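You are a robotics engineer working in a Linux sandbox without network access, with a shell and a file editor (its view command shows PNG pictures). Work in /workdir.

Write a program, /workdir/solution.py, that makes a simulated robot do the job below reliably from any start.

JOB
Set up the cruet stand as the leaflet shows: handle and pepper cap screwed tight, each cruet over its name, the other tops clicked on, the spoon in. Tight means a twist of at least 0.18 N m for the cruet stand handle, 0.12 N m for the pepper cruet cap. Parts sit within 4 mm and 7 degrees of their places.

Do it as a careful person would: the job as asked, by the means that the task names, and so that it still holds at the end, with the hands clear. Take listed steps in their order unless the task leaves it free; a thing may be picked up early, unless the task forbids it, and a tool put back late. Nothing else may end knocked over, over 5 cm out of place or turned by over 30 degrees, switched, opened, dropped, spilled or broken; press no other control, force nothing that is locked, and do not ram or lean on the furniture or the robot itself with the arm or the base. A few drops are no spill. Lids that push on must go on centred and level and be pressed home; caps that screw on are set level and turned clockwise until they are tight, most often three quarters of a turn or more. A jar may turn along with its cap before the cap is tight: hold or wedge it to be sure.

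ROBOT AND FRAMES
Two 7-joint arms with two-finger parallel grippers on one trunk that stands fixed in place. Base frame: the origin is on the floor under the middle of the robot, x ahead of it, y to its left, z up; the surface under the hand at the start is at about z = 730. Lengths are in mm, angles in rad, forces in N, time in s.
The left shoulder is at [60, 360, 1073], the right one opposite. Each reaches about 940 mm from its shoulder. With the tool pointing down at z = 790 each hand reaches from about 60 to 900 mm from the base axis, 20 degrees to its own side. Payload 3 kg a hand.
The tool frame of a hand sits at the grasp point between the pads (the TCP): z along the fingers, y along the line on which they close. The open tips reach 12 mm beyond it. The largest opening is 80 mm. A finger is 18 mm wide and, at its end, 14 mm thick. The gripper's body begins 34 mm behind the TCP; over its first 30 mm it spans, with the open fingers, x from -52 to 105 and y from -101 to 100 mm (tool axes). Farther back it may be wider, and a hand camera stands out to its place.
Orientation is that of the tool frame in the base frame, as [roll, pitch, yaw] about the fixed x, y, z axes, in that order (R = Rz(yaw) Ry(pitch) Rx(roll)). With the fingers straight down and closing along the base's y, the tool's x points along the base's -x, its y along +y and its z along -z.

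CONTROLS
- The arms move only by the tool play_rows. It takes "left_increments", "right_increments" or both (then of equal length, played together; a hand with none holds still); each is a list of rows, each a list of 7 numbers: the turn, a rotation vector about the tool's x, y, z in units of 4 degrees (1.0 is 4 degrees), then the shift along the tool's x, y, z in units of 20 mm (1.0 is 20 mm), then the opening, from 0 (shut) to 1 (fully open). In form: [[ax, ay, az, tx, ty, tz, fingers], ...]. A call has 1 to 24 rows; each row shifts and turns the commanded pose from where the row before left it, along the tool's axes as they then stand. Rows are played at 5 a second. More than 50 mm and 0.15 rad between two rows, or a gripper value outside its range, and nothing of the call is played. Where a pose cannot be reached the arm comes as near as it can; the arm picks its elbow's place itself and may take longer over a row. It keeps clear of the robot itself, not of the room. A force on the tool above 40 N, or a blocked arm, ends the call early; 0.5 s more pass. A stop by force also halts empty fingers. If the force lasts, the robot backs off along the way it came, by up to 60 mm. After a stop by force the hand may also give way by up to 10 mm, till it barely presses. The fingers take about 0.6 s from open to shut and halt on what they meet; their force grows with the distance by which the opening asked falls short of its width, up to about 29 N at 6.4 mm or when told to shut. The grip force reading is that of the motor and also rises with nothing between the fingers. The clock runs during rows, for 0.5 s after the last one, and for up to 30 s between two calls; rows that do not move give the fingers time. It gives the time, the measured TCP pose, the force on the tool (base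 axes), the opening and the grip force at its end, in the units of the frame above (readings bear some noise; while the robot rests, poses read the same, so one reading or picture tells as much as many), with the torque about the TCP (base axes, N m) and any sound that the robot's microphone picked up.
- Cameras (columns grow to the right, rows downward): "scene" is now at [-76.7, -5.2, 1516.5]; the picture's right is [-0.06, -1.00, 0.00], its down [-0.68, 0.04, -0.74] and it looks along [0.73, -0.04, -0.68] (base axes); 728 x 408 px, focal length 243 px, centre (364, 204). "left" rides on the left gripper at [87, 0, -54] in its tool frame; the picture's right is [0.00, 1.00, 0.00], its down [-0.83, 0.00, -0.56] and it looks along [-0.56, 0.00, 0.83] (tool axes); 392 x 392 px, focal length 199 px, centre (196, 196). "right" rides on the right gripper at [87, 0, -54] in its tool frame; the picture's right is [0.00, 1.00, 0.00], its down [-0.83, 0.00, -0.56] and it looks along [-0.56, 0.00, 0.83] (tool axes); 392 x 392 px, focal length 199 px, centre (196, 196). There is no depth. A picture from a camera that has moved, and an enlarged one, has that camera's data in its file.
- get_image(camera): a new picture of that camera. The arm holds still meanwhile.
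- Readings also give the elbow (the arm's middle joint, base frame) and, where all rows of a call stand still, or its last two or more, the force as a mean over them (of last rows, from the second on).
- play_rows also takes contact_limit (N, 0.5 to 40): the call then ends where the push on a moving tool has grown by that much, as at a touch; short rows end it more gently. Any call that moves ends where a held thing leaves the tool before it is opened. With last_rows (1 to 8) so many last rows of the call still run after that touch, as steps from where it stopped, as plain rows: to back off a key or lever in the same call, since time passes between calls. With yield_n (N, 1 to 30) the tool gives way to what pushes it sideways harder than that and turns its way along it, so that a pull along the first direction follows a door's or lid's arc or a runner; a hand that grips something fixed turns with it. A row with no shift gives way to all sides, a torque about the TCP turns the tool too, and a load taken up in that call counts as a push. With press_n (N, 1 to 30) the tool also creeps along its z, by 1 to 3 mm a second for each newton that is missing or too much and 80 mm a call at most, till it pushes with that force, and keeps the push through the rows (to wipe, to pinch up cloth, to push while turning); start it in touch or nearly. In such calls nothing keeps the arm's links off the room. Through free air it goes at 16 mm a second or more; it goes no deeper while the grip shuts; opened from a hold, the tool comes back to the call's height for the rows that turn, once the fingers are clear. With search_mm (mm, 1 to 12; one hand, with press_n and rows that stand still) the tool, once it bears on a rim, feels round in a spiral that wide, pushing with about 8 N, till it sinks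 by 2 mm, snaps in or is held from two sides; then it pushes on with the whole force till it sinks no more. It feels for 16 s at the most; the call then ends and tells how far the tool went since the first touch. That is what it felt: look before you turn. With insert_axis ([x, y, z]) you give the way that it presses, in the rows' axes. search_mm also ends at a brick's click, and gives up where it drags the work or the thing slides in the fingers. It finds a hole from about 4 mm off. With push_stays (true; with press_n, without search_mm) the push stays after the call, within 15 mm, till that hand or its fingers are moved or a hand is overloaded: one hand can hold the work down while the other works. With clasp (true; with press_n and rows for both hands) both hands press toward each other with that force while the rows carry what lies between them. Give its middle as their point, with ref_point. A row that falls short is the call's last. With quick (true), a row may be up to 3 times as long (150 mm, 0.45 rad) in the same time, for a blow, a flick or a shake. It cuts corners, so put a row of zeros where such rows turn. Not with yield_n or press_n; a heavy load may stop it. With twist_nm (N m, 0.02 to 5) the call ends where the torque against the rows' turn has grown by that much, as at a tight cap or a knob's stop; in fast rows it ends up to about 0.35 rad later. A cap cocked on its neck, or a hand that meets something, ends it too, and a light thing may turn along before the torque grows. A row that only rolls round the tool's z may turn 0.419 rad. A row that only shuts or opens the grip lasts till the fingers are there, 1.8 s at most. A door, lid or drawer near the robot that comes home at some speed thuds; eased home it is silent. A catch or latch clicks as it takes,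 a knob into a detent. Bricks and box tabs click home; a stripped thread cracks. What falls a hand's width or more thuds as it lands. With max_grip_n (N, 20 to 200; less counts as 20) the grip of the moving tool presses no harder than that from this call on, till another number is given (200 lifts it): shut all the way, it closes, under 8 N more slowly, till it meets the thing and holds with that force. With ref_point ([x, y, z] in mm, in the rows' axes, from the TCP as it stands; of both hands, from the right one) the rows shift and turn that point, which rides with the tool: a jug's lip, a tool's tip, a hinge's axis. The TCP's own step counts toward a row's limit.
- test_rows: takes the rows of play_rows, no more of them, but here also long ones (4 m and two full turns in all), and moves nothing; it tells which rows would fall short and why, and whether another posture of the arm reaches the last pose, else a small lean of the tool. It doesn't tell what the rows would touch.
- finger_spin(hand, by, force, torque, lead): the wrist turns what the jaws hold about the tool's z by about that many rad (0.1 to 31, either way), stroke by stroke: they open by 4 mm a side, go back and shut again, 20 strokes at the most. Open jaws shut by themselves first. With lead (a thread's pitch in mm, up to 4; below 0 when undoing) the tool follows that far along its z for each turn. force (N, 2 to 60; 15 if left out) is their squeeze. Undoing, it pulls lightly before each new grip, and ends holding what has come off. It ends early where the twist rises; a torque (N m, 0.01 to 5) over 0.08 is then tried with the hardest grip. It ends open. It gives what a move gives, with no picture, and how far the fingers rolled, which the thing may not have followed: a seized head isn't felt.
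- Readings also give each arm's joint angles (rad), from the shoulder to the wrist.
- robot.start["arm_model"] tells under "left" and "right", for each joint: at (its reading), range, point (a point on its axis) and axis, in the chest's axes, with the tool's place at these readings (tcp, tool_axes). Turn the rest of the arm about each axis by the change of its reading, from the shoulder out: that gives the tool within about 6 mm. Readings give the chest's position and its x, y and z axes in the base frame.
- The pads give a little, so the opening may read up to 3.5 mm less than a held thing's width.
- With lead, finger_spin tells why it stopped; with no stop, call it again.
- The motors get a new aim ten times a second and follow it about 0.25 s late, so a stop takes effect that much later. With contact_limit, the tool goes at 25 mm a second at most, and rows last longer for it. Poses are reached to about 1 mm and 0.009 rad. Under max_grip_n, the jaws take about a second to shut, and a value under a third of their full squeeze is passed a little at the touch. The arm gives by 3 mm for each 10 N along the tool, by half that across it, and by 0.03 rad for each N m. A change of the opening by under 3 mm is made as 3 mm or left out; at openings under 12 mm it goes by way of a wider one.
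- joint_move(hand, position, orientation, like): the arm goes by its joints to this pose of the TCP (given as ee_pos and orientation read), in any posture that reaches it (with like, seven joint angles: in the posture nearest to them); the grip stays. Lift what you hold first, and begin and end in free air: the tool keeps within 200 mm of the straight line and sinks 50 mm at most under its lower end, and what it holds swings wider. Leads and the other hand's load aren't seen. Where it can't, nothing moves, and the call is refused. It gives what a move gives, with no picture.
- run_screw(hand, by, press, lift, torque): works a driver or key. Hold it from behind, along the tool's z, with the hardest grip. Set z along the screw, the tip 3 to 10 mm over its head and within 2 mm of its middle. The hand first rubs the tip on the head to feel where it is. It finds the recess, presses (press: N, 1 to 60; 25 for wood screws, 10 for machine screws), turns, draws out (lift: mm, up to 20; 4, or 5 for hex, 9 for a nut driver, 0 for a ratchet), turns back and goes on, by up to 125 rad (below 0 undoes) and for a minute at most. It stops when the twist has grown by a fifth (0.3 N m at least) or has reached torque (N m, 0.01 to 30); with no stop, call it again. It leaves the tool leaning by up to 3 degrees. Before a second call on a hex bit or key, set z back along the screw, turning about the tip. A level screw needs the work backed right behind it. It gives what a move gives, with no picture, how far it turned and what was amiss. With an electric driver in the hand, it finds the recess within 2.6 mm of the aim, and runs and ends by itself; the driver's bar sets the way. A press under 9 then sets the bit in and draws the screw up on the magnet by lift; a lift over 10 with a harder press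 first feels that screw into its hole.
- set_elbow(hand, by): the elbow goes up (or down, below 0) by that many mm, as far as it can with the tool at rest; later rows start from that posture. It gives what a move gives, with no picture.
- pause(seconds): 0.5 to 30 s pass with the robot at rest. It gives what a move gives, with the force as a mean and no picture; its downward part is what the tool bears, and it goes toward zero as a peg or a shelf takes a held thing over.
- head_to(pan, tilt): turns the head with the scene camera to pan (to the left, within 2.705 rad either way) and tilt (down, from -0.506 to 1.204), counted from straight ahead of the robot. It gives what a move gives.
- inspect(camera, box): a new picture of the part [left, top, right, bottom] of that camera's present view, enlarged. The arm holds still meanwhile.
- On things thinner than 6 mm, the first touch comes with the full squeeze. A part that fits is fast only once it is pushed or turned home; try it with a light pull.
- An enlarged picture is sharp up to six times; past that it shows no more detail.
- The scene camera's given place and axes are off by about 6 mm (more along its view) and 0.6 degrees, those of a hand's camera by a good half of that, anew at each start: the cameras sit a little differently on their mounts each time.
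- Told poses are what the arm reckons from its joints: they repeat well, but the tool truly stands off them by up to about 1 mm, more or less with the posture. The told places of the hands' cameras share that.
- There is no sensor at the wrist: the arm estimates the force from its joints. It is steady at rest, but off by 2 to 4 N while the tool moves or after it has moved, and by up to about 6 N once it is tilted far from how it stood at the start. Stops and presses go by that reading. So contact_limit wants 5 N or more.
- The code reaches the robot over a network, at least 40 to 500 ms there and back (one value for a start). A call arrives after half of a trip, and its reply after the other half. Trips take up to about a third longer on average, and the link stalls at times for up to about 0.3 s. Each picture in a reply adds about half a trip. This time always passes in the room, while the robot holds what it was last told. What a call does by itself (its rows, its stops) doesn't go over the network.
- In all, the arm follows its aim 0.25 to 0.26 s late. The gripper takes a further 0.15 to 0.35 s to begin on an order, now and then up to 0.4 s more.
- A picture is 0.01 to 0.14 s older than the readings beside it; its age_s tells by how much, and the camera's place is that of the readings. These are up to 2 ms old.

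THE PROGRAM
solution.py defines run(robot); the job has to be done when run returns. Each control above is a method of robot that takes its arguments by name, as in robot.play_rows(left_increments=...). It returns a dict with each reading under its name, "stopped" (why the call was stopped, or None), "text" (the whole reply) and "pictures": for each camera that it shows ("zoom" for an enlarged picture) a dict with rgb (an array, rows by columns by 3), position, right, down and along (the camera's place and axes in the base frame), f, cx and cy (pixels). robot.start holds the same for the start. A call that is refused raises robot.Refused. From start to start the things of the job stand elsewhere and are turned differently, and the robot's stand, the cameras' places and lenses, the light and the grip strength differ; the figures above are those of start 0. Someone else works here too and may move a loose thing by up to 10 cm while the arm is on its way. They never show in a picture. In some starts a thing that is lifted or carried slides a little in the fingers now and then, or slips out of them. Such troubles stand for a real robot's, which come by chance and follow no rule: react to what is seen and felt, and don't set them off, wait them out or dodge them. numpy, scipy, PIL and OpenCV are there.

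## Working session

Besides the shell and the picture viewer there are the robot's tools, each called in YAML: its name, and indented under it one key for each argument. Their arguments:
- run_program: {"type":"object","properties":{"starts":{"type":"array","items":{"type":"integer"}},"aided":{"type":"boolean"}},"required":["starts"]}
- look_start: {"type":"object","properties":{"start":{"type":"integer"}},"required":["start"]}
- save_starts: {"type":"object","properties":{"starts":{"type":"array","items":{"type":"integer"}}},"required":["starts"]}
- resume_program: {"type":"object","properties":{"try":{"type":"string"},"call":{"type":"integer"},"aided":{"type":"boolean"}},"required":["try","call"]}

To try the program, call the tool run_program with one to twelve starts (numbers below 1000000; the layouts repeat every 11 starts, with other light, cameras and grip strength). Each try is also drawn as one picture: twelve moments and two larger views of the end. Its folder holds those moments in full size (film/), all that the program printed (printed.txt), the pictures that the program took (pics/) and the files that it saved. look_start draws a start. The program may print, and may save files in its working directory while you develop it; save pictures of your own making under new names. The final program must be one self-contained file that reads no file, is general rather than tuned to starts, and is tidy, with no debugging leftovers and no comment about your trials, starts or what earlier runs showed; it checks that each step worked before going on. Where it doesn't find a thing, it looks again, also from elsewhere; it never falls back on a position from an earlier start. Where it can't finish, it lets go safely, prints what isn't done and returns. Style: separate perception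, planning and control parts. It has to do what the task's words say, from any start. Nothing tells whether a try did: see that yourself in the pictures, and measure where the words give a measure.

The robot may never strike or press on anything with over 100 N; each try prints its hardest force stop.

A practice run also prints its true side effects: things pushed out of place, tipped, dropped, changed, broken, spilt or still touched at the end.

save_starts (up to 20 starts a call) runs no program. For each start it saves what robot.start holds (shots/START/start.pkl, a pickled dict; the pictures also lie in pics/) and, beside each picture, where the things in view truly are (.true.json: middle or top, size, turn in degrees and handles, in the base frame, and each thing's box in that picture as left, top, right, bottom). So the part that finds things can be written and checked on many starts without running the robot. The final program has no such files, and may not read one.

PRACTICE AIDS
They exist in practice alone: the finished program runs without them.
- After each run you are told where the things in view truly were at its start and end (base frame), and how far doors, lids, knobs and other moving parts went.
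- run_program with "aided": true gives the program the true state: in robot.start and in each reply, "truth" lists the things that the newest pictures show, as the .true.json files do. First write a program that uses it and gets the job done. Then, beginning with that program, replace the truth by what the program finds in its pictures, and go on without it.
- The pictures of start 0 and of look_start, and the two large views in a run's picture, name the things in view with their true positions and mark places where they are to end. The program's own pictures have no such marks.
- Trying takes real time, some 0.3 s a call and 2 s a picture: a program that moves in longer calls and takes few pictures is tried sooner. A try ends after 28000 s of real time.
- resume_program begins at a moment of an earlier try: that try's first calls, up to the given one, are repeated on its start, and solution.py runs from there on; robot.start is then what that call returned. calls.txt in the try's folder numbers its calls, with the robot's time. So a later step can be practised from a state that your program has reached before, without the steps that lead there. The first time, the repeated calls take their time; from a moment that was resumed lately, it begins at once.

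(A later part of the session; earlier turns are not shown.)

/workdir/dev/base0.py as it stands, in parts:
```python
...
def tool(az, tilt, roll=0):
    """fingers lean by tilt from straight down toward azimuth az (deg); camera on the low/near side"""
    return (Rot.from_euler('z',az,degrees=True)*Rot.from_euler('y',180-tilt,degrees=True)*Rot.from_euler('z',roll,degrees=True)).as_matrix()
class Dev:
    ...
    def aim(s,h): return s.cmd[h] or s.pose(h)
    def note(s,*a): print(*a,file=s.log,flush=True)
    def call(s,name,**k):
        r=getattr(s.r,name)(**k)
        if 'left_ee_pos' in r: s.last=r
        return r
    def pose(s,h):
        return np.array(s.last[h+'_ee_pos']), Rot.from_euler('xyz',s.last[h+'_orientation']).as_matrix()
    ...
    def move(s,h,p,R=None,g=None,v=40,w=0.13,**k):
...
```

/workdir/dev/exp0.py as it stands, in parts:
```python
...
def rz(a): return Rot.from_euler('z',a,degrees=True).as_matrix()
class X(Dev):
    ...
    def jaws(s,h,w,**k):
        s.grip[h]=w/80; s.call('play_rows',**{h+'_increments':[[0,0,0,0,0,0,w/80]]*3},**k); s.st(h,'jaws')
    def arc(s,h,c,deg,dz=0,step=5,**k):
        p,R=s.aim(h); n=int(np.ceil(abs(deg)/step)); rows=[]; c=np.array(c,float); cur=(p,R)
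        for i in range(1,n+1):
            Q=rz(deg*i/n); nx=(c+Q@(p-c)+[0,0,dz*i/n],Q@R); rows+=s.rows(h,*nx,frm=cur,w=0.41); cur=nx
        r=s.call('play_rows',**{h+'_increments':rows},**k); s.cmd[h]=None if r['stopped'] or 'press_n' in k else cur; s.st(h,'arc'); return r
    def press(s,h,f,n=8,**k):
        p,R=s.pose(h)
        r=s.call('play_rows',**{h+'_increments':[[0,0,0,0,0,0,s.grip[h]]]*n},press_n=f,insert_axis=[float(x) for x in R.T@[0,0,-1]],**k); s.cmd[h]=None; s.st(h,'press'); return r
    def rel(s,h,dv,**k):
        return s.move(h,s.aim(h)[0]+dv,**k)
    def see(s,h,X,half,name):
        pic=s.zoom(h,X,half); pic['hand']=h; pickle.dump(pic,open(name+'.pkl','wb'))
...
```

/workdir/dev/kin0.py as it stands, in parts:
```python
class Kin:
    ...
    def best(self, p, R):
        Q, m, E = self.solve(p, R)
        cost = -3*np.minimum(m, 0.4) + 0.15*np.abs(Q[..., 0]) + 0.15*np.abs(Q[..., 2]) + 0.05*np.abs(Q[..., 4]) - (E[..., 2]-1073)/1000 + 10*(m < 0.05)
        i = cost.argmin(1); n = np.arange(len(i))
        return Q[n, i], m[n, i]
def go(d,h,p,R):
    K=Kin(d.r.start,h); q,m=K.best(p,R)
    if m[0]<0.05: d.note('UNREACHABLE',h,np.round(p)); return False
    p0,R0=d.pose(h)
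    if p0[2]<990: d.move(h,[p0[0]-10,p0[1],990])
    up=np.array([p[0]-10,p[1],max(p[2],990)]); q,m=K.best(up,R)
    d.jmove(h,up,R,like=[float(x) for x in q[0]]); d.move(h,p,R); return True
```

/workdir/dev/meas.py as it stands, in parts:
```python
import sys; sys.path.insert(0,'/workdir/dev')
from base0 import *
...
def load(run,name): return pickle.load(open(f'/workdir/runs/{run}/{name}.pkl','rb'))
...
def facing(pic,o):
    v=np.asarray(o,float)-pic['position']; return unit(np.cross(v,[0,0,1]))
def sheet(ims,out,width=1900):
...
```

resume_program:
  try: "011_start0"
  call: 122
  aided: true

```text
start 0: the program ran to its end; ended at 263 s after 45 calls; force stops 2, the hardest at 40 N; side effects: cr handle is still touched; picture: runs/012_start0/film.png
truly, at the start (base frame, mm): cruet stand base middle [741.0, -47.0, 782.0], turned -91.0 degrees; cruet ring frame middle [839.0, -381.0, 752.0], turned 88.0 degrees; oil cruet middle [793.0, 218.0, 784.0], turned -1.0 degrees; vinegar cruet middle [622.0, 205.0, 784.0], turned -77.0 degrees; pepper cruet middle [873.0, 84.0, 777.0], turned 131.0 degrees; mustard cruet middle [870.0, -26.0, 774.0], turned 7.0 degrees; mustard spoon middle [851.0, -253.0, 751.0], turned -92.0 degrees; cruet stand handle middle [665.0, -277.0, 749.0], turned 36.0 degrees; oil stopper middle [705.0, 306.0, 752.0], turned 164.0 degrees; vinegar stopper middle [765.0, 67.0, 752.0], turned -2.0 degrees; pepper cruet cap middle [753.0, -216.0, 755.0], turned 173.0 degrees; mustard cruet lid middle [603.0, -395.0, 750.0], turned -141.0 degrees; green baize board middle [741.0, -47.0, 758.0], turned -91.0 degrees
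truly, at the end (base frame, mm): cruet stand base middle [741.0, -49.0, 782.0], turned -95.0 degrees; cruet ring frame middle [742.0, -49.0, 797.0], turned 85.0 degrees; oil cruet middle [794.0, 218.0, 784.0], turned -1.0 degrees; vinegar cruet middle [623.0, 206.0, 784.0], turned -77.0 degrees; pepper cruet middle [874.0, 84.0, 777.0], turned 131.0 degrees; mustard cruet middle [871.0, -26.0, 774.0], turned 7.0 degrees; mustard spoon middle [851.0, -253.0, 751.0], turned -92.0 degrees; cruet stand handle middle [741.0, -49.0, 866.0], turned 118.0 degrees; oil stopper middle [706.0, 307.0, 752.0], turned 164.0 degrees; vinegar stopper middle [766.0, 68.0, 752.0], turned -2.0 degrees; pepper cruet cap middle [754.0, -215.0, 755.0], turned 173.0 degrees; mustard cruet lid middle [604.0, -395.0, 750.0], turned -141.0 degrees; green baize board middle [742.0, -47.0, 758.0], turned -91.0 degrees; cruet stand leaflet middle [1077.0, -16.0, 863.0], turned -105.0 degrees
```

```bash
cd /workdir; grep -v -e "get_image taken" -e "^arc" runs/012_start0/log.txt | cut -c1-230
```

```text
press 1 t 211.4 right [741.8 -50.1 913.7] az -37.0 F [-6.7, -2.0, 22.4] M [0.04, 0.07, 0.17] w 7.6 gf 29.4
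rest 3 t 214.5 right [742.1 -50.  913.6] az -39.8 F [-7.3, -3.2, 24.8] M [0.1, 0.14, 0.14] w 7.6 gf 29.0
[('cruet stand base', [741.0, -49.0, 782.0], -91.0), ('cruet stand handle', [741.0, -49.0, 866.0], 141.0)]
rest 6 t 218.1 right [742.3 -49.8 913.5] az -43.0 F [-8.4, -4.5, 24.2] M [0.22, -0.06, 0.15] w 7.6 gf 28.9
[('cruet stand base', [741.0, -49.0, 782.0], -91.0), ('cruet stand handle', [741.0, -49.0, 866.0], 138.0)]
rest 9 t 221.5 right [742.2 -49.8 913.3] az -45.5 F [-5.2, -3.3, 26.2] M [0.18, 0.02, 0.23] w 7.6 gf 28.9
[('cruet stand base', [741.0, -49.0, 782.0], -91.0), ('cruet stand handle', [742.0, -49.0, 866.0], 136.0)]
rest 12 t 225.1 right [742.3 -49.7 913.1] az -48.8 F [-6.2, -3.6, 24.3] M [0.32, -0.12, 0.24] w 7.6 gf 28.9
[('cruet stand base', [742.0, -49.0, 782.0], -91.0), ('cruet stand handle', [742.0, -49.0, 866.0], 133.0)]
rest 15 t 228.6 right [742.2 -49.6 911.8] az -51.4 F [-6.6, -3.1, 24.8] M [0.24, -0.13, 0.32] w 8.0 gf 29.0
[('cruet stand base', [742.0, -49.0, 782.0], -92.0), ('cruet stand handle', [742.0, -49.0, 866.0], 131.0)]
rest 18 t 232.1 right [742.3 -49.5 911.6] az -54.5 F [-5.5, -2.9, 25.2] M [0.23, -0.12, 0.37] w 8.0 gf 29.5
[('cruet stand base', [742.0, -48.0, 782.0], -92.0), ('cruet stand handle', [742.0, -48.0, 866.0], 129.0)]
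rest 21 t 235.6 right [742.4 -49.4 911.4] az -57.4 F [-5.1, -2.9, 24.0] M [0.14, -0.05, 0.41] w 8.0 gf 29.2
[('cruet stand base', [742.0, -48.0, 782.0], -92.0), ('cruet stand handle', [742.0, -48.0, 866.0], 126.0)]
rest 24 t 239.2 right [742.5 -49.6 910.8] az -60.4 F [-6.4, -3.0, 26.0] M [0.17, -0.08, 0.44] w 8.4 gf 28.9
[('cruet stand base', [742.0, -48.0, 782.0], -92.0), ('cruet stand handle', [742.0, -48.0, 866.0], 125.0)]
rest 27 t 242.8 right [742.6 -49.6 910.5] az -63.4 F [-3.6, -1.1, 26.3] M [0.15, -0.04, 0.5] w 8.8 gf 29.3
[('cruet stand base', [742.0, -48.0, 782.0], -92.0), ('cruet stand handle', [742.0, -48.0, 866.0], 123.0)]
rest 30 t 246.3 right [742.7 -49.4 910.1] az -66.2 F [-2.8, -1.5, 23.2] M [0.15, 0.0, 0.55] w 9.6 gf 29.3
[('cruet stand base', [742.0, -48.0, 782.0], -92.0), ('cruet stand handle', [742.0, -48.0, 866.0], 122.0)]
   > 32 play_rows stops so far: 1, the hardest at 40 N | stopped in row 3 (right hand): the force on the tool passed its limit at 40 N (the readings are from after the stop); the commanded pose is now the measured one
   > 33 pause stops so far: 1, the hardest at 40 N
rest 33 t 249.8 right [741.5 -49.9 900.6] az -67.4 F [0.7, -0.4, 0.0] M [0.18, 0.11, 0.0] w 0.0 gf 23.3
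[('cruet stand base', [741.0, -50.0, 782.0], -95.0), ('cruet stand handle', [741.0, -50.0, 866.0], 118.0)]
   > 35 play_rows stops so far: 1, the hardest at 40 N
   > 36 pause stops so far: 1, the hardest at 40 N
rest 36 t 253.3 right [742.5 -50.3 899.8] az -70.4 F [-7.2, -3.0, 25.7] M [0.04, 0.17, 0.08] w 0.0 gf 22.5
[('cruet stand base', [741.0, -50.0, 782.0], -95.0), ('cruet stand handle', [741.0, -50.0, 866.0], 118.0)]
   > 38 play_rows stops so far: 1, the hardest at 40 N
   > 39 pause stops so far: 1, the hardest at 40 N
rest 39 t 256.8 right [742.7 -50.2 899.8] az -72.9 F [-6.5, -3.7, 26.3] M [0.18, 0.13, 0.18] w 0.0 gf 22.4
[('cruet stand base', [741.0, -50.0, 782.0], -95.0), ('cruet stand handle', [741.0, -50.0, 866.0], 118.0)]
   > 41 play_rows stops so far: 1, the hardest at 40 N
   > 42 pause stops so far: 1, the hardest at 40 N
rest 42 t 260.3 right [742.9 -50.2 900. ] az -76.1 F [-4.2, -2.6, 25.3] M [0.21, 0.1, 0.2] w 0.0 gf 22.5
[('cruet stand base', [741.0, -49.0, 782.0], -95.0), ('cruet stand handle', [741.0, -49.0, 866.0], 118.0)]
   > 44 play_rows stops so far: 2, the hardest at 40 N | stopped in row 1 (right hand): the force on the tool passed its limit at 40 N (the readings are from after the stop); the commanded pose is now the measured one
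jaws 44 t 262.0 right [741.5 -51.3 887.8] az -76.5 F [-0.1, 0.1, 2.8] M [0.12, 0.04, 0.06] w 30.0 gf 0.1
open 44 t 262.0 right [741.5 -51.3 887.8] az -76.5 F [-0.1, 0.1, 2.8] M [0.12, 0.04, 0.06] w 30.0 gf 0.1
[('cruet stand base', [741.0, -49.0, 782.0], -95.0), ('cruet stand handle', [741.0, -49.0, 866.0], 118.0)]
```

```bash
cd /workdir; ls runs/007_start0/*.pkl runs/006_start0/*.pkl runs/005_start0/*.pkl | xargs -n1 basename | tr '\n' ' '; cat > tmp/m.py <<'E'
import sys,glob; sys.path.insert(0,'/workdir/dev')
from meas import *
ims=[]
for f in sorted(glob.glob('runs/007_start0/top_*.pkl')):
    p=pickle.load(open(f,'rb')); im=np.ascontiguousarray(p['rgb'][...,::-1]); cv2.putText(im,f.split('/')[-1][:-4],(3,12),0,0.45,(0,255,255),1); ims.append(im); print(f,im.shape,round(p['f']),np.round(p['position']))
sheet(ims,'tmp/a.png',1600)
E
python3 tmp/m.py
```

```text
side_cruet_ring_frame.pkl side_cruet_stand_base.pkl side_mustard_cruet.pkl side_mustard_cruet_lid.pkl side_oil_cruet.pkl side_pepper_cruet.pkl side_pepper_cruet_cap.pkl side_vinegar_cruet.pkl top_cruet_ring_frame.pkl top_cruet_stand_base.pkl top_cruet_stand_handle.pkl top_mustard_cruet.pkl top_mustard_cruet_lid.pkl top_mustard_spoon.pkl top_oil_cruet.pkl top_oil_stopper.pkl top_pepper_cruet.pkl top_pepper_cruet_cap.pkl top_post.pkl top_vinegar_stopper.pkl g_front.pkl g_front2.pkl g_front3.pkl g_side.pkl g_side2.pkl side_base.pkl side_base2.pkl side_cap.pkl side_frame.pkl side_h12.pkl side_h3.pkl side_h4.pkl side_handle.pkl side_lid.pkl side_oil_cruet.pkl side_pepper_cruet.pkl top_cap.pkl top_h1.pkl top_h2.pkl top_h3.pkl top_h4.pkl top_handle.pkl top_oil_stopper.pkl cal_left_0.pkl cal_left_1.pkl cal_left_10.pkl cal_left_11.pkl cal_left_2.pkl cal_left_3.pkl cal_left_4.pkl cal_left_5.pkl cal_left_6.pkl cal_left_7.pkl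 cal_left_8.pkl cal_left_9.pkl cal_right_0.pkl cal_right_1.pkl cal_right_10.pkl cal_right_11.pkl cal_right_2.pkl cal_right_3.pkl cal_right_4.pkl cal_right_5.pkl cal_right_6.pkl cal_right_7.pkl cal_right_8.pkl cal_right_9.pkl top_base.pkl top_board.pkl top_boardr.pkl top_cap.pkl top_frame.pkl top_h1.pkl top_h2.pkl top_h3.pkl top_h4.pkl top_h5.pkl top_handle.pkl top_hub.pkl top_lid.pkl top_mustard_cruet.pkl top_oil_cruet.pkl top_oil_stopper.pkl top_pepper_cruet.pkl top_post.pkl top_spoon.pkl top_vinegar_stopper.pkl runs/007_start0/top_base.pkl (392, 392, 3) 565 [743. -47. 983.]
runs/007_start0/top_board.pkl (392, 392, 3) 433 [ 743.  183. 1162.]
runs/007_start0/top_boardr.pkl (392, 392, 3) 432 [ 742. -276. 1161.]
runs/007_start0/top_cap.pkl (392, 392, 3) 1182 [ 754. -216.  984.]
runs/007_start0/top_frame.pkl (392, 392, 3) 775 [ 840. -381.  980.]
runs/007_start0/top_h1.pkl (392, 392, 3) 1182 [689. 102. 954.]
runs/007_start0/top_h2.pkl (392, 392, 3) 1182 [692. 178. 953.]
runs/007_start0/top_h3.pkl (392, 392, 3) 1182 [ 687. -211.  978.]
runs/007_start0/top_h4.pkl (392, 392, 3) 1182 [ 712. -386. 1011.]
runs/007_start0/top_h5.pkl (392, 392, 3) 1182 [ 856. -197.  981.]
runs/007_start0/top_handle.pkl (392, 392, 3) 819 [ 666. -277.  978.]
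runs/007_start0/top_hub.pkl (392, 392, 3) 1182 [ 840. -381.  990.]
runs/007_start0/top_lid.pkl (392, 392, 3) 1182 [ 603. -396.  980.]
runs/007_start0/top_mustard_cruet.pkl (392, 392, 3) 1182 [ 870.  -28. 1003.]
runs/007_start0/top_oil_cruet.pkl (392, 392, 3) 1182 [ 795.  218. 1014.]
runs/007_start0/top_oil_stopper.pkl (392, 392, 3) 1182 [707. 306. 951.]
runs/007_start0/top_pepper_cruet.pkl (392, 392, 3) 1182 [ 874.   84. 1007.]
runs/007_start0/top_post.pkl (392, 392, 3) 1182 [ 742.  -47. 1036.]
runs/007_start0/top_spoon.pkl (392, 392, 3) 1127 [ 851. -253.  980.]
runs/007_start0/top_vinegar_stopper.pkl (392, 392, 3) 1182 [767.  68. 952.]
```

View /workdir/tmp/a.png

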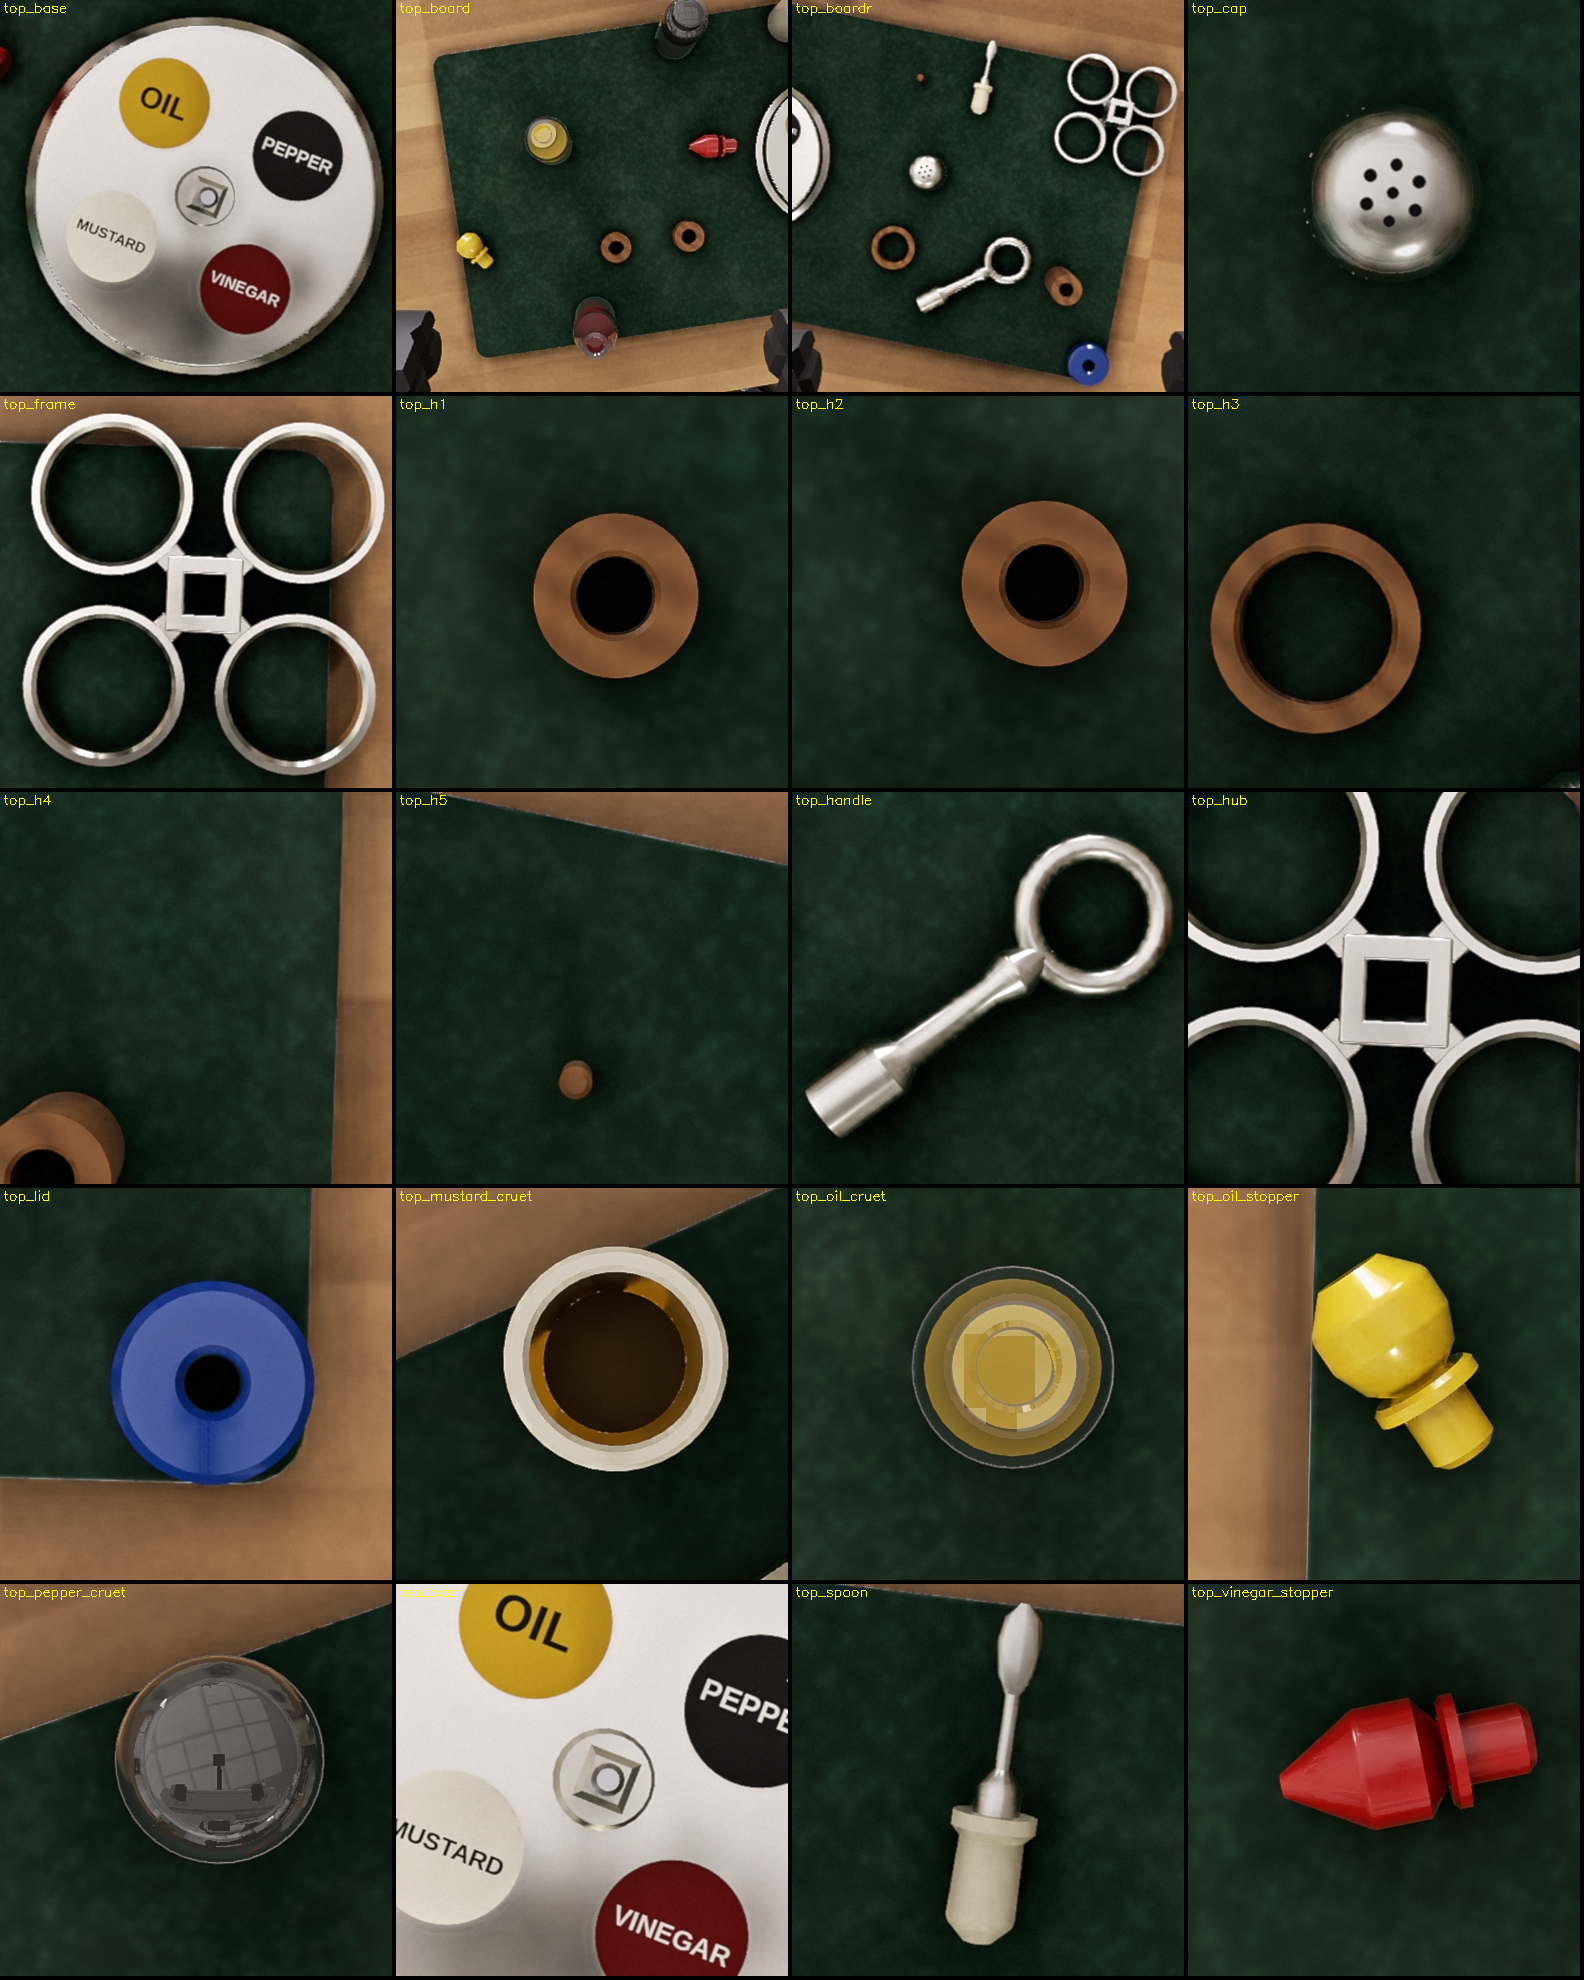

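```bash
cd /workdir; sed -n '/^def run/,$p' runs/009_start0/solution.py; grep -E "^(move|jmove|jaws|press|arc|stopped)" runs/009_start0/log.txt | cut -c1-150 | sed -n 12,40p; cat runs/009_start0/calls.txt | sed -n 15,37p | tr '\n' ';'
```

```text
def run(robot):
    d=X(robot); h='right'
    go(d,'left',[450,520,1120],tool(0,0))
    F=np.array([838.7,-381.7,741.7]); R=tool(-2.3,15)
    d.jaws(h,34); go(d,h,F+[0,0,70],R); d.move(h,F+[0,0,24.5],R,v=15); d.jaws(h,0)
    d.rel(h,[0,0,110],v=25); R=tool(YAW,15); d.move(h,S+[0,0,24.5+95],R)
    d.see(h,S+[0,0,90],60,'f1')
    d.move(h,S+[0,0,24.5+43],R,v=5,contact_limit=8); d.st(h,'down'); d.press(h,8); d.jaws(h,34); d.rel(h,[0,0,80])
    # handle
    a=unit([0.6047,-0.7965,0]); B=np.array([664.4,-276.4,748.5])-57.5*a
    az=np.degrees(np.arctan2(-a[1],-a[0])); al=30
    R=tool(az,al,180); G=B+55*a; G[2]=741.7+16
    d.jaws(h,30); go(d,h,G+[0,0,50],R); d.move(h,G,R,v=12,contact_limit=8); d.jaws(h,0)
    p,R=d.pose(h); a3=unit(a+[0,0,-0.035]); B[2]=741.7+9
    bt=R.T@(B-p); at=R.T@a3; d.note('inhand',bt,at)
    d.rel(h,[0,0,150],v=25); d.see(h,d.pose(h)[0],60,'h1')
    beta=np.degrees(np.arccos(-at[2])); R=tool(60,beta); d.note(beta,R@at)
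    top=S+[0,0,80]
    go(d,h,top+[0,0,25]-R@bt,R); d.move(h,top+[0,0,5]-R@bt,R,v=10); d.see(h,top,30,'h2')
    d.move(h,top+[0,0,-14]-R@bt,R,v=2,contact_limit=6); d.st(h,'down'); d.note('bottom at',d.pose(h)[0]+d.pose(h)[1]@bt-S)
    d.press(h,6); d.note('bottom at',d.pose(h)[0]+d.pose(h)[1]@bt-S); d.see(h,top,30,'h3')
    for i in range(3):
        d.arc(h,S,-30,press_n=6,insert_axis=[float(x) for x in -at]); d.note('bottom at',d.pose(h)[0]+d.pose(h)[1]@bt-S)
    d.see(h,top,30,'h4')
    d.jaws(h,30); d.call('pause',seconds=1); d.see(h,top,70,'h5')
press 12 t 21.1 right [742.2 -47.9 811.6] az -1.2 F [-3.0, -1.3, 6.6] M [0.1, 0.04, 0.11] w 20.8 gf 28.7
jaws 13 t 23.7 right [742.2 -47.9 811.6] az -1.2 F [-0.9, -0.3, 1.5] M [0.18, -0.07, 0.12] w 33.6 gf 0.0
move right [742.2 -47.9 891.6] err [-1.1 -0.4 -4. ] 0.0 F [0.1, -0.8, -1.2] w 33.6
jaws 15 t 26.3 right [741.3 -48.2 888.1] az -1.2 F [-0.1, -1.5, -0.8] M [0.36, 0.07, 0.03] w 29.6 gf 0.1
move right [731.3 -48.2 990. ] err [-0.7 -0.2 -3.1] 0.13 F [-1.0, -0.7, -0.9] w 29.6
jmove right [ 652.9 -274.4  990. ] [-0.007, 0.417, 0.026, 1.7, 0.415, 1.374, 0.785]
move right [ 662.9 -274.4  807.7] err [ 0.4 -0.1  0.2] 0.21 F [1.0, -0.9, -0.7] w 29.6
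move right [ 662.9 -274.4  757.7] err [-0.1  0.   0. ] 0.21 F [0.9, -0.6, 0.0] w 29.6
jaws 20 t 37.4 right [ 662.8 -274.5  757.9] az -52.8 F [1.1, -0.9, 0.1] M [-0.06, 0.18, 0.11] w 9.6 gf 29.0
move right [ 662.9 -274.4  907.7] err [-0.2 -0.7  0.9] 0.18 F [1.8, -0.7, -1.9] w 9.6
move right [ 652.7 -275.1  990. ] err [ 0.2 -0.3 -0.1] 0.18 F [-0.5, -1.7, -3.0] w 9.6
jmove right [726.9 -56.1 990. ] [0.51, 0.469, -0.166, 1.822, 1.777, 0.649, -2.115]
move right [736.9 -56.1 901.4] err [-0.1 -0.9  0.6] 0.22 F [-0.5, -0.6, -1.7] w 9.6
move right [736.9 -56.1 881.4] err [ 0.1 -0.3  0.3] 0.21 F [0.2, 0.0, -0.7] w 9.6
stopped stopped in row 10 (right hand): the force on the tool changed by as much as was asked; the commanded pose now lies on the row's line, as far a
move right [736.9 -56.1 862.4] err [-0.1  0.   1.2] 0.14 F [-0.3, -0.5, -1.2] w 9.6
press 29 t 54.7 right [736.8 -56.1 863.5] az 60.0 F [-1.7, 0.0, 5.9] M [-0.04, 0.07, -0.07] w 9.6 gf 29.6
arc 31 t 57.1 right [733.9 -52.9 863.2] az 29.9 F [3.4, 0.3, 3.4] M [0.05, 0.05, -0.01] w 9.2 gf 29.3
arc 32 t 59.0 right [732.1 -49.5 863.2] az -0.1 F [-2.3, -0.9, 4.9] M [0.27, -0.08, -0.16] w 8.8 gf 29.1
arc 33 t 60.6 right [731.6 -46.9 863. ] az -16.6 F [-1.4, -2.7, 4.9] M [0.4, -0.2, -0.06] w 8.8 gf 29.0
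jaws 35 t 63.6 right [731.6 -47.  862.9] az -16.7 F [-0.2, -0.8, -0.1] M [0.36, -0.22, -0.02] w 30.0 gf 0.1
15 26.3 s play_rows;16 27.6 s play_rows;17 30.3 s joint_move;18 32.9 s play_rows;19 35.6 s play_rows;20 37.4 s play_rows;21 39.3 s play_rows;22 39.6 s inspect;23 41.0 s play_rows;24 46.3 s joint_move;25 47.7 s play_rows;26 49.0 s play_rows;27 49.2 s inspect;28 52.3 s play_rows;29 54.7 s play_rows;30 55.0 s inspect;31 57.1 s play_rows;32 59.0 s play_rows;33 60.6 s play_rows;34 60.9 s inspect;35 63.6 s play_rows;36 65.4 s pause;37 65.7 s inspect;
```

```bash
cd /workdir; cat > tmp/run.py <<'E'
def tr(d,h='right',keys=('stand base','handle')):
    t=[t for t in d.call('get_image',camera=h)['truth'] if any(k in t['name'] for k in keys)]
    d.note([ (t['name'][-12:],t['centre'],t['yaw'],t['tilt']) for t in t]); return {t['name']:t for t in t}
def run(robot):
    d=X(robot); h='right'; d.grip[h]=0
    d.arc(h,S,-37); d.rel(h,[0,0,-19],v=2,contact_limit=6); d.st(h,'down'); d.jaws(h,30)
    p,R=d.pose(h); d.move(h,p-R[:,2]*50); d.rel(h,[0,0,80]); t=tr(d,'scene')['cruet stand handle']
    C=np.array([*t['centre'][:2],741.7]); az=(t['yaw']+90)%180-90
    go(d,h,C+[0,0,215],tool(az,0)); d.move(h,C+[0,0,177],v=10)
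    turn=az+97
    for k in range(8):
        d.jaws(h,0); d.press(h,10,n=3)
        stop=False
        for i in range(2):
            r=d.arc(h,d.aim(h)[0],-turn/2,step=6,press_n=10,twist_nm=0.25)
            if r['stopped']: stop=True; break
        tr(d)
        if stop:
            d.press(h,15,n=3,push_stays=True)
            for i in range(3):
                r=d.arc(h,d.pose(h)[0],-3,step=1,press_n=15,push_stays=True); d.call('pause',seconds=1); d.st(h,'rest')
            tr(d)
        d.jaws(h,30); d.st(h,'open')
        d.move(h,C+[0,0,215])
        if stop: break
        d.arc(h,C,180,step=20); d.move(h,C+[0,0,176],tool(83,0),v=10); turn=180
    go(d,'right',[500,-420,1100],tool(0,0))
    h='left'; P=np.array([873.4,84,741.7]); R=tool(-20,35,180)
    d.jaws(h,60); go(d,h,P+[-30,10,110],R); d.move(h,P+[0,0,47]-R[:,2]*2,v=15,contact_limit=8); d.jaws(h,0); d.rel(h,[-20,0,60],v=20)
    d.move(h,[620,90,900]); Q=np.array([630,-110,741.7]); d.move(h,Q+[0,0,100]); d.move(h,Q+[0,0,45]-R[:,2]*2,v=6,contact_limit=6); d.jaws(h,60); d.rel(h,[-20,10,120]); tr(d,h,['pepper'])
    go(d,'left',[450,520,1120],tool(0,0))
E
cat dev/base0.py dev/kin0.py dev/exp0.py tmp/run.py > solution.py
cat > tmp/k.py <<'E'
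import sys,pickle; sys.path.insert(0,'dev')
from base0 import *
exec(open('dev/kin0.py').read())
st=pickle.load(open('shots/0/start.pkl','rb')); K=Kin(st,'right')
for x in (753,769,786):
  for y in (-114,-28,84):
    out=[]
    for tilt in (25,45,60,75,90):
      for roll in (0,180):
        az=np.arange(60,181,5); R=np.array([tool(a,tilt,roll) for a in az]); q,m=K.best(np.tile([x,y,834],(len(az),1)),R)
        ok=m>0.08; out.append(f"{tilt}/{roll}:{az[np.argmin(ok)-1] if not ok.all() else 180 if ok[0] else 0}" if ok[0] else f"{tilt}/{roll}:-")
    print(x,y,*out)
E
python3 tmp/k.py
```

```text
753 -114 25/0:155 25/180:155 45/0:125 45/180:125 60/0:120 60/180:120 75/0:115 75/180:115 90/0:105 90/180:105
753 -28 25/0:135 25/180:135 45/0:120 45/180:120 60/0:115 60/180:115 75/0:110 75/180:110 90/0:105 90/180:105
753 84 25/0:105 25/180:105 45/0:105 45/180:105 60/0:105 60/180:105 75/0:100 75/180:100 90/0:95 90/180:95
769 -114 25/0:140 25/180:140 45/0:120 45/180:120 60/0:115 60/180:115 75/0:110 75/180:110 90/0:105 90/180:105
769 -28 25/0:125 25/180:125 45/0:115 45/180:115 60/0:110 60/180:110 75/0:105 75/180:105 90/0:100 90/180:100
769 84 25/0:95 25/180:95 45/0:100 45/180:100 60/0:100 60/180:100 75/0:95 75/180:95 90/0:90 90/180:90
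786 -114 25/0:130 25/180:130 45/0:115 45/180:115 60/0:110 60/180:110 75/0:105 75/180:105 90/0:100 90/180:100
786 -28 25/0:115 25/180:115 45/0:110 45/180:110 60/0:105 60/180:105 75/0:100 75/180:100 90/0:95 90/180:95
786 84 25/0:80 25/180:80 45/0:90 45/180:90 60/0:95 60/180:95 75/0:90 75/180:90 90/0:90 90/180:90
```

resume_program:
  try: "009_start0"
  call: 27
  aided: true

```text
start 0: the program ran to its end; ended at 248 s after 97 calls; force stops 0; side effects: none; picture: runs/013_start0/film.png
truly, at the start (base frame, mm): cruet stand base middle [741.0, -47.0, 782.0], turned -91.0 degrees; cruet ring frame middle [839.0, -381.0, 752.0], turned 88.0 degrees; oil cruet middle [793.0, 218.0, 784.0], turned -1.0 degrees; vinegar cruet middle [622.0, 205.0, 784.0], turned -77.0 degrees; pepper cruet middle [873.0, 84.0, 777.0], turned 131.0 degrees; mustard cruet middle [870.0, -26.0, 774.0], turned 7.0 degrees; mustard spoon middle [851.0, -253.0, 751.0], turned -92.0 degrees; cruet stand handle middle [665.0, -277.0, 749.0], turned 36.0 degrees; oil stopper middle [705.0, 306.0, 752.0], turned 164.0 degrees; vinegar stopper middle [765.0, 67.0, 752.0], turned -2.0 degrees; pepper cruet cap middle [753.0, -216.0, 755.0], turned 173.0 degrees; mustard cruet lid middle [603.0, -395.0, 750.0], turned -141.0 degrees; green baize board middle [741.0, -47.0, 758.0], turned -91.0 degrees
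truly, at the end (base frame, mm): cruet stand base middle [741.0, -44.0, 782.0], turned -92.0 degrees; cruet ring frame middle [741.0, -44.0, 797.0], turned 88.0 degrees; oil cruet middle [793.0, 218.0, 784.0], turned -1.0 degrees; vinegar cruet middle [623.0, 206.0, 784.0], turned -77.0 degrees; pepper cruet middle [630.0, -110.0, 777.0], turned 131.0 degrees; mustard cruet middle [871.0, -26.0, 774.0], turned 7.0 degrees; mustard spoon middle [851.0, -253.0, 751.0], turned -92.0 degrees; cruet stand handle middle [741.0, -44.0, 866.0], turned 86.0 degrees; oil stopper middle [705.0, 306.0, 752.0], turned 164.0 degrees; vinegar stopper middle [765.0, 68.0, 752.0], turned -2.0 degrees; pepper cruet cap middle [753.0, -215.0, 755.0], turned 173.0 degrees; mustard cruet lid middle [603.0, -395.0, 750.0], turned -141.0 degrees
```

```bash
cd /workdir; grep -v -e "get_image taken" -e "^move" -e "^jaws" -e "^press" runs/013_start0/log.txt | cut -c1-200; tail -1 runs/013_start0/calls.txt
```

```text
arc 1 t 52.6 right [732.6 -49.9 881.6] az 22.9 F [-0.7, 0.0, -1.4] M [0.07, 0.0, -0.06] w 9.6 gf 29.4
   > 2 play_rows stopped in row 10 (right hand): the force on the tool changed by as much as was asked; the commanded pose now lies on the row's line, as far along as the tool got
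stopped stopped in row 10 (right hand): the force on the tool changed by as much as was asked; the commanded pose now lies on the row's line, as far along as the tool got
down 2 t 55.5 right [732.9 -50.7 864. ] az 23.0 F [0.3, -0.9, -1.4] M [0.16, -0.2, -0.1] w 9.6 gf 28.8
[('t stand base', [740.0, -47.0, 782.0], -91.0, 0), ('stand handle', [740.0, -47.0, 869.0], 118.0, 0)]
jmove right [730. -47. 990.] [0.457, 0.691, -0.028, 1.264, 0.019, 1.189, 1.51]
arc 13 t 75.2 right [740.4 -46.9 918.6] az -79.5 F [-0.6, -0.4, 11.5] M [0.03, 0.06, 0.09] w 7.6 gf 29.0
arc 14 t 76.5 right [740.6 -46.9 918.5] az -97.1 F [-2.2, -2.4, 10.6] M [0.21, -0.16, -0.01] w 7.6 gf 29.8
[('t stand base', [740.0, -47.0, 782.0], -91.0, 0), ('stand handle', [740.0, -47.0, 868.0], 83.0, 0)]
open 16 t 79.1 right [740.6 -46.9 918.5] az -97.0 F [-1.0, -0.5, 0.4] M [0.16, -0.11, -0.01] w 30.4 gf 0.1
arc 18 t 83.0 right [741.  -46.6 950.3] az 83.3 F [-1.5, 0.0, -0.6] M [0.01, -0.05, 0.05] w 30.4 gf 0.1
arc 22 t 93.4 right [741.8 -48.  918.2] az -7.1 F [1.4, -3.2, 9.3] M [-0.02, 0.13, -0.01] w 7.6 gf 29.0
arc 23 t 98.4 right [740.6 -47.9 917.8] az -96.8 F [-5.8, -5.0, 11.3] M [0.0, 0.03, 0.1] w 7.6 gf 29.2
[('t stand base', [740.0, -46.0, 782.0], -92.0, 0), ('stand handle', [740.0, -46.0, 868.0], -97.0, 0)]
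open 25 t 101.0 right [740.5 -48.  917.8] az -96.8 F [-0.6, 0.1, 0.4] M [-0.03, 0.01, 0.1] w 30.4 gf 0.1
arc 27 t 104.5 right [740.8 -47.8 950.8] az 83.5 F [0.5, -1.3, 0.3] M [0.16, 0.16, -0.06] w 30.4 gf 0.0
arc 31 t 112.9 right [741.  -46.7 917.6] az -7.1 F [-1.5, -0.9, 9.2] M [0.1, -0.04, 0.01] w 7.6 gf 29.1
arc 32 t 116.7 right [740.8 -47.  917.1] az -96.8 F [-2.1, -2.8, 10.8] M [0.01, 0.15, 0.08] w 7.6 gf 28.7
[('t stand base', [740.0, -46.0, 782.0], -92.0, 0), ('stand handle', [740.0, -46.0, 867.0], 83.0, 0)]
open 34 t 119.2 right [740.8 -47.1 917.1] az -97.0 F [0.2, 0.5, -0.5] M [-0.04, 0.16, 0.04] w 30.4 gf 0.0
arc 36 t 122.8 right [740.5 -47.1 950.1] az 83.6 F [0.0, 0.1, -0.1] M [0.11, 0.04, -0.16] w 30.4 gf 0.1
arc 40 t 134.2 right [740.5 -46.5 916.8] az -6.6 F [-1.5, -3.0, 10.1] M [0.14, 0.05, -0.02] w 7.6 gf 29.0
arc 41 t 138.8 right [740.4 -46.4 916.3] az -96.6 F [-1.3, -3.1, 10.5] M [0.25, 0.12, -0.06] w 7.6 gf 29.3
[('t stand base', [740.0, -46.0, 782.0], -92.0, 0), ('stand handle', [740.0, -46.0, 867.0], -97.0, 0)]
open 43 t 141.3 right [740.4 -46.4 916.3] az -96.6 F [0.5, -0.3, -0.1] M [0.23, 0.16, -0.04] w 30.4 gf 0.1
arc 45 t 145.1 right [740.1 -46.4 950.4] az 83.4 F [-1.0, -0.5, -1.3] M [0.07, -0.04, -0.07] w 30.4 gf 0.1
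arc 49 t 153.8 right [740.4 -46.5 917.2] az -7.1 F [-4.7, -4.1, 10.5] M [0.18, 0.06, 0.06] w 7.6 gf 28.9
arc 50 t 157.6 right [740.5 -46.4 916.7] az -97.4 F [0.7, -0.3, 10.0] M [0.14, 0.11, -0.06] w 7.6 gf 29.0
[('t stand base', [740.0, -46.0, 782.0], -92.0, 0), ('stand handle', [740.0, -46.0, 866.0], 83.0, 0)]
open 52 t 160.2 right [740.5 -46.4 916.7] az -97.4 F [0.5, -1.0, -0.9] M [0.18, 0.09, -0.07] w 30.4 gf 0.0
arc 54 t 163.9 right [739.5 -47.6 950.2] az 83.1 F [0.6, -0.6, -1.6] M [0.16, 0.16, -0.07] w 30.4 gf 0.1
arc 58 t 172.4 right [739.2 -46.3 917.3] az -6.9 F [-3.1, -1.1, 10.2] M [0.22, 0.09, 0.08] w 7.6 gf 29.2
arc 59 t 176.2 right [740.6 -45.4 917. ] az -96.8 F [1.0, 3.1, 8.9] M [-0.03, -0.03, 0.08] w 7.6 gf 28.6
[('t stand base', [740.0, -46.0, 782.0], -92.0, 0), ('stand handle', [740.0, -46.0, 866.0], -97.0, 0)]
open 61 t 178.8 right [740.7 -45.4 917. ] az -96.8 F [-0.3, 0.5, -0.4] M [0.01, 0.0, 0.05] w 30.4 gf 0.0
arc 63 t 182.3 right [741.6 -44.4 949.6] az 83.6 F [0.7, -1.6, 0.6] M [0.12, 0.17, 0.02] w 30.4 gf 0.0
arc 67 t 190.8 right [740.6 -46.5 917.1] az -7.4 F [-3.4, 0.8, 9.5] M [-0.09, 0.13, 0.12] w 7.6 gf 28.9
   > 68 play_rows stopped in row 15 (right hand): the torque grew by the amount asked; the commanded pose is now the measured one
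arc 68 t 194.6 right [740.9 -46.4 916.6] az -88.0 F [-1.8, -0.4, 1.1] M [0.05, -0.02, -0.09] w 7.6 gf 29.3
[('t stand base', [740.0, -46.0, 782.0], -91.0, 0), ('stand handle', [740.0, -46.0, 866.0], 92.0, 0)]
arc 71 t 197.7 right [740.8 -46.2 916. ] az -90.1 F [-7.0, -3.5, 15.5] M [0.19, -0.03, 0.24] w 7.6 gf 29.3
rest 72 t 199.5 right [740.9 -46.2 916. ] az -90.2 F [-6.6, -3.2, 15.4] M [0.2, -0.01, 0.19] w 7.6 gf 29.1
arc 73 t 200.8 right [741.2 -45.6 915.6] az -92.7 F [-6.0, -1.5, 13.3] M [0.11, -0.04, 0.3] w 8.0 gf 29.2
rest 74 t 202.6 right [741.2 -45.6 915.6] az -93.0 F [-5.2, -2.1, 14.1] M [0.16, -0.03, 0.22] w 7.6 gf 29.0
arc 75 t 204.0 right [741.3 -45.2 915.5] az -95.7 F [-1.4, -3.2, 13.3] M [0.23, 0.02, 0.28] w 8.0 gf 29.2
rest 76 t 205.8 right [741.4 -45.1 915.4] az -95.8 F [-5.0, -4.0, 15.3] M [0.24, 0.03, 0.24] w 8.0 gf 29.3
[('t stand base', [741.0, -44.0, 782.0], -92.0, 0), ('stand handle', [741.0, -44.0, 866.0], 87.0, 0)]
open 78 t 207.7 right [740.5 -45.8 905.4] az -96.8 F [1.1, -1.7, 0.3] M [0.27, 0.21, -0.01] w 29.6 gf 0.0
jmove right [ 490 -420 1100] [-0.016, -0.368, -0.113, 2.381, -0.044, 1.127, -0.105]
jmove left [833.4  94.  990. ] [0.279, 0.696, 0.061, 1.489, -0.056, 0.344, -3.129]
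[('pepper cruet', [630.0, -110.0, 777.0], 131.0, 0), ('er cruet cap', [753.0, -215.0, 755.0], 173.0, 0)]
jmove left [ 440  520 1120] [-0.229, -0.456, -0.15, 2.402, -0.07, 1.192, -0.339]
124 248.2 s play_rows
```

```bash
cd /workdir; cat > tmp/run.py <<'E'
def tr(d,h='right',keys=('stand base','pepper')):
    t=[t for t in d.call('get_image',camera=h)['truth'] if any(k in t['name'] for k in keys)]
    d.note([ (t['name'][-12:],t['centre'],t['yaw'],t['tilt']) for t in t]); return {t['name']:t for t in t}
def run(robot):
    d=X(robot); h='right'
    S=np.array([741.3,-45.0,741.7]); T=S+rz(-2)@[28.28,-28.28,14]
    P=np.array([630,-110,741.7]); R=tool(45,65,180)
    d.jaws(h,50); go(d,h,P+[0,0,64]-R[:,2]*60,R); d.move(h,P+[0,0,64]-R[:,2]*3,v=12,contact_limit=8); d.jaws(h,0); d.rel(h,[0,0,70],v=20)
    d.see(h,d.pose(h)[0],45,'p1'); d.move(h,[700,-160,900],tool(90,65,180)); R=tool(90,65,180)
    d.move(h,T+[0,0,64+48]-R[:,2]*3,v=20); d.see(h,T+[0,0,60],55,'p2')
    d.move(h,T+[0,0,64-2]-R[:,2]*3,v=5,contact_limit=6); d.st(h,'down'); d.note(T+[0,0,64]-R[:,2]*3)
    d.jaws(h,40); d.rel(h,-R[:,2]*50); tr(d); d.rel(h,[0,-30,80])
    C=np.array([753.4,-215.4,741.7]); R=tool(70,42,180)
    d.jaws(h,52); go(d,h,C+[0,0,16]-R[:,2]*60,R); d.move(h,C+[0,0,13]-R[:,2]*4.5,v=12,contact_limit=8); d.jaws(h,0); d.rel(h,[0,0,110],v=20)
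    d.see(h,d.pose(h)[0],35,'c1'); R=tool(100,42,180); G=T+[0,0,13]-R[:,2]*4.5
    d.move(h,G+[0,-40,80],R); d.move(h,G+[0,0,76],v=15); d.see(h,T+[0,0,70],40,'c2')
    d.move(h,G+[0,0,54],v=2,contact_limit=6); d.st(h,'down'); d.note('cap bottom',d.pose(h)[0]-G); tr(d)
    d.jaws(h,42); d.see(h,T+[0,0,70],40,'c3'); tr(d)
E
cat dev/base0.py dev/kin0.py dev/exp0.py tmp/run.py > solution.py
```

```text
(no output)
```

resume_program:
  try: "013_start0"
  call: 124
  aided: true

```text
start 0: the program crashed; ended at 263 s after 6 calls; force stops 0; side effects: cr pepper is still touched; picture: runs/014_start0/film.png
truly, at the start (base frame, mm): cruet stand base middle [741.0, -47.0, 782.0], turned -91.0 degrees; cruet ring frame middle [839.0, -381.0, 752.0], turned 88.0 degrees; oil cruet middle [793.0, 218.0, 784.0], turned -1.0 degrees; vinegar cruet middle [622.0, 205.0, 784.0], turned -77.0 degrees; pepper cruet middle [873.0, 84.0, 777.0], turned 131.0 degrees; mustard cruet middle [870.0, -26.0, 774.0], turned 7.0 degrees; mustard spoon middle [851.0, -253.0, 751.0], turned -92.0 degrees; cruet stand handle middle [665.0, -277.0, 749.0], turned 36.0 degrees; oil stopper middle [705.0, 306.0, 752.0], turned 164.0 degrees; vinegar stopper middle [765.0, 67.0, 752.0], turned -2.0 degrees; pepper cruet cap middle [753.0, -216.0, 755.0], turned 173.0 degrees; mustard cruet lid middle [603.0, -395.0, 750.0], turned -141.0 degrees; green baize board middle [741.0, -47.0, 758.0], turned -91.0 degrees
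truly, at the end (base frame, mm): cruet stand base middle [741.0, -44.0, 782.0], turned -92.0 degrees; cruet ring frame middle [741.0, -44.0, 797.0], turned 88.0 degrees; oil cruet middle [793.0, 218.0, 784.0], turned -1.0 degrees; vinegar cruet middle [623.0, 206.0, 784.0], turned -77.0 degrees; pepper cruet middle [630.0, -110.0, 848.0], turned 131.0 degrees; mustard cruet middle [871.0, -26.0, 774.0], turned 7.0 degrees; cruet stand handle middle [741.0, -44.0, 866.0], turned 86.0 degrees; oil stopper middle [705.0, 306.0, 752.0], turned 164.0 degrees; vinegar stopper middle [765.0, 68.0, 752.0], turned -2.0 degrees; pepper cruet cap middle [753.0, -215.0, 755.0], turned 173.0 degrees; mustard cruet lid middle [603.0, -395.0, 750.0], turned -141.0 degrees; green baize board middle [741.0, -47.0, 758.0], turned -91.0 degrees
Traceback (most recent call last):
  File "solution.py", line 151, in run
    d.see(h,d.pose(h)[0],45,'p1'); d.move(h,[700,-160,900],tool(90,65,180)); R=tool(90,65,180)
    ~~~~~^^^^^^^^^^^^^^^^^^^^^^^^
  File "solution.py", line 137, in see
    pic=s.zoom(h,X,half); pic['hand']=h; pickle.dump(pic,open(name+'.pkl','wb'))
  File "solution.py", line 52, in zoom
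    c=s.cam(h); u=proj(c,X); r=max(33,c['f']*half/((np.array(X)-c['position'])@c['along']))
  File "solution.py", line 50, in cam
    return dict(position=p+R@CAM_P,right=C[:,0],down=C[:,1],along=C[:,2],f=s.r.start['pictures'][h]['f'],cx=196,cy=196)
                                                                           ~~~~~~~~~~~~~~~~~~~~~^^^
KeyError: 'right'
```

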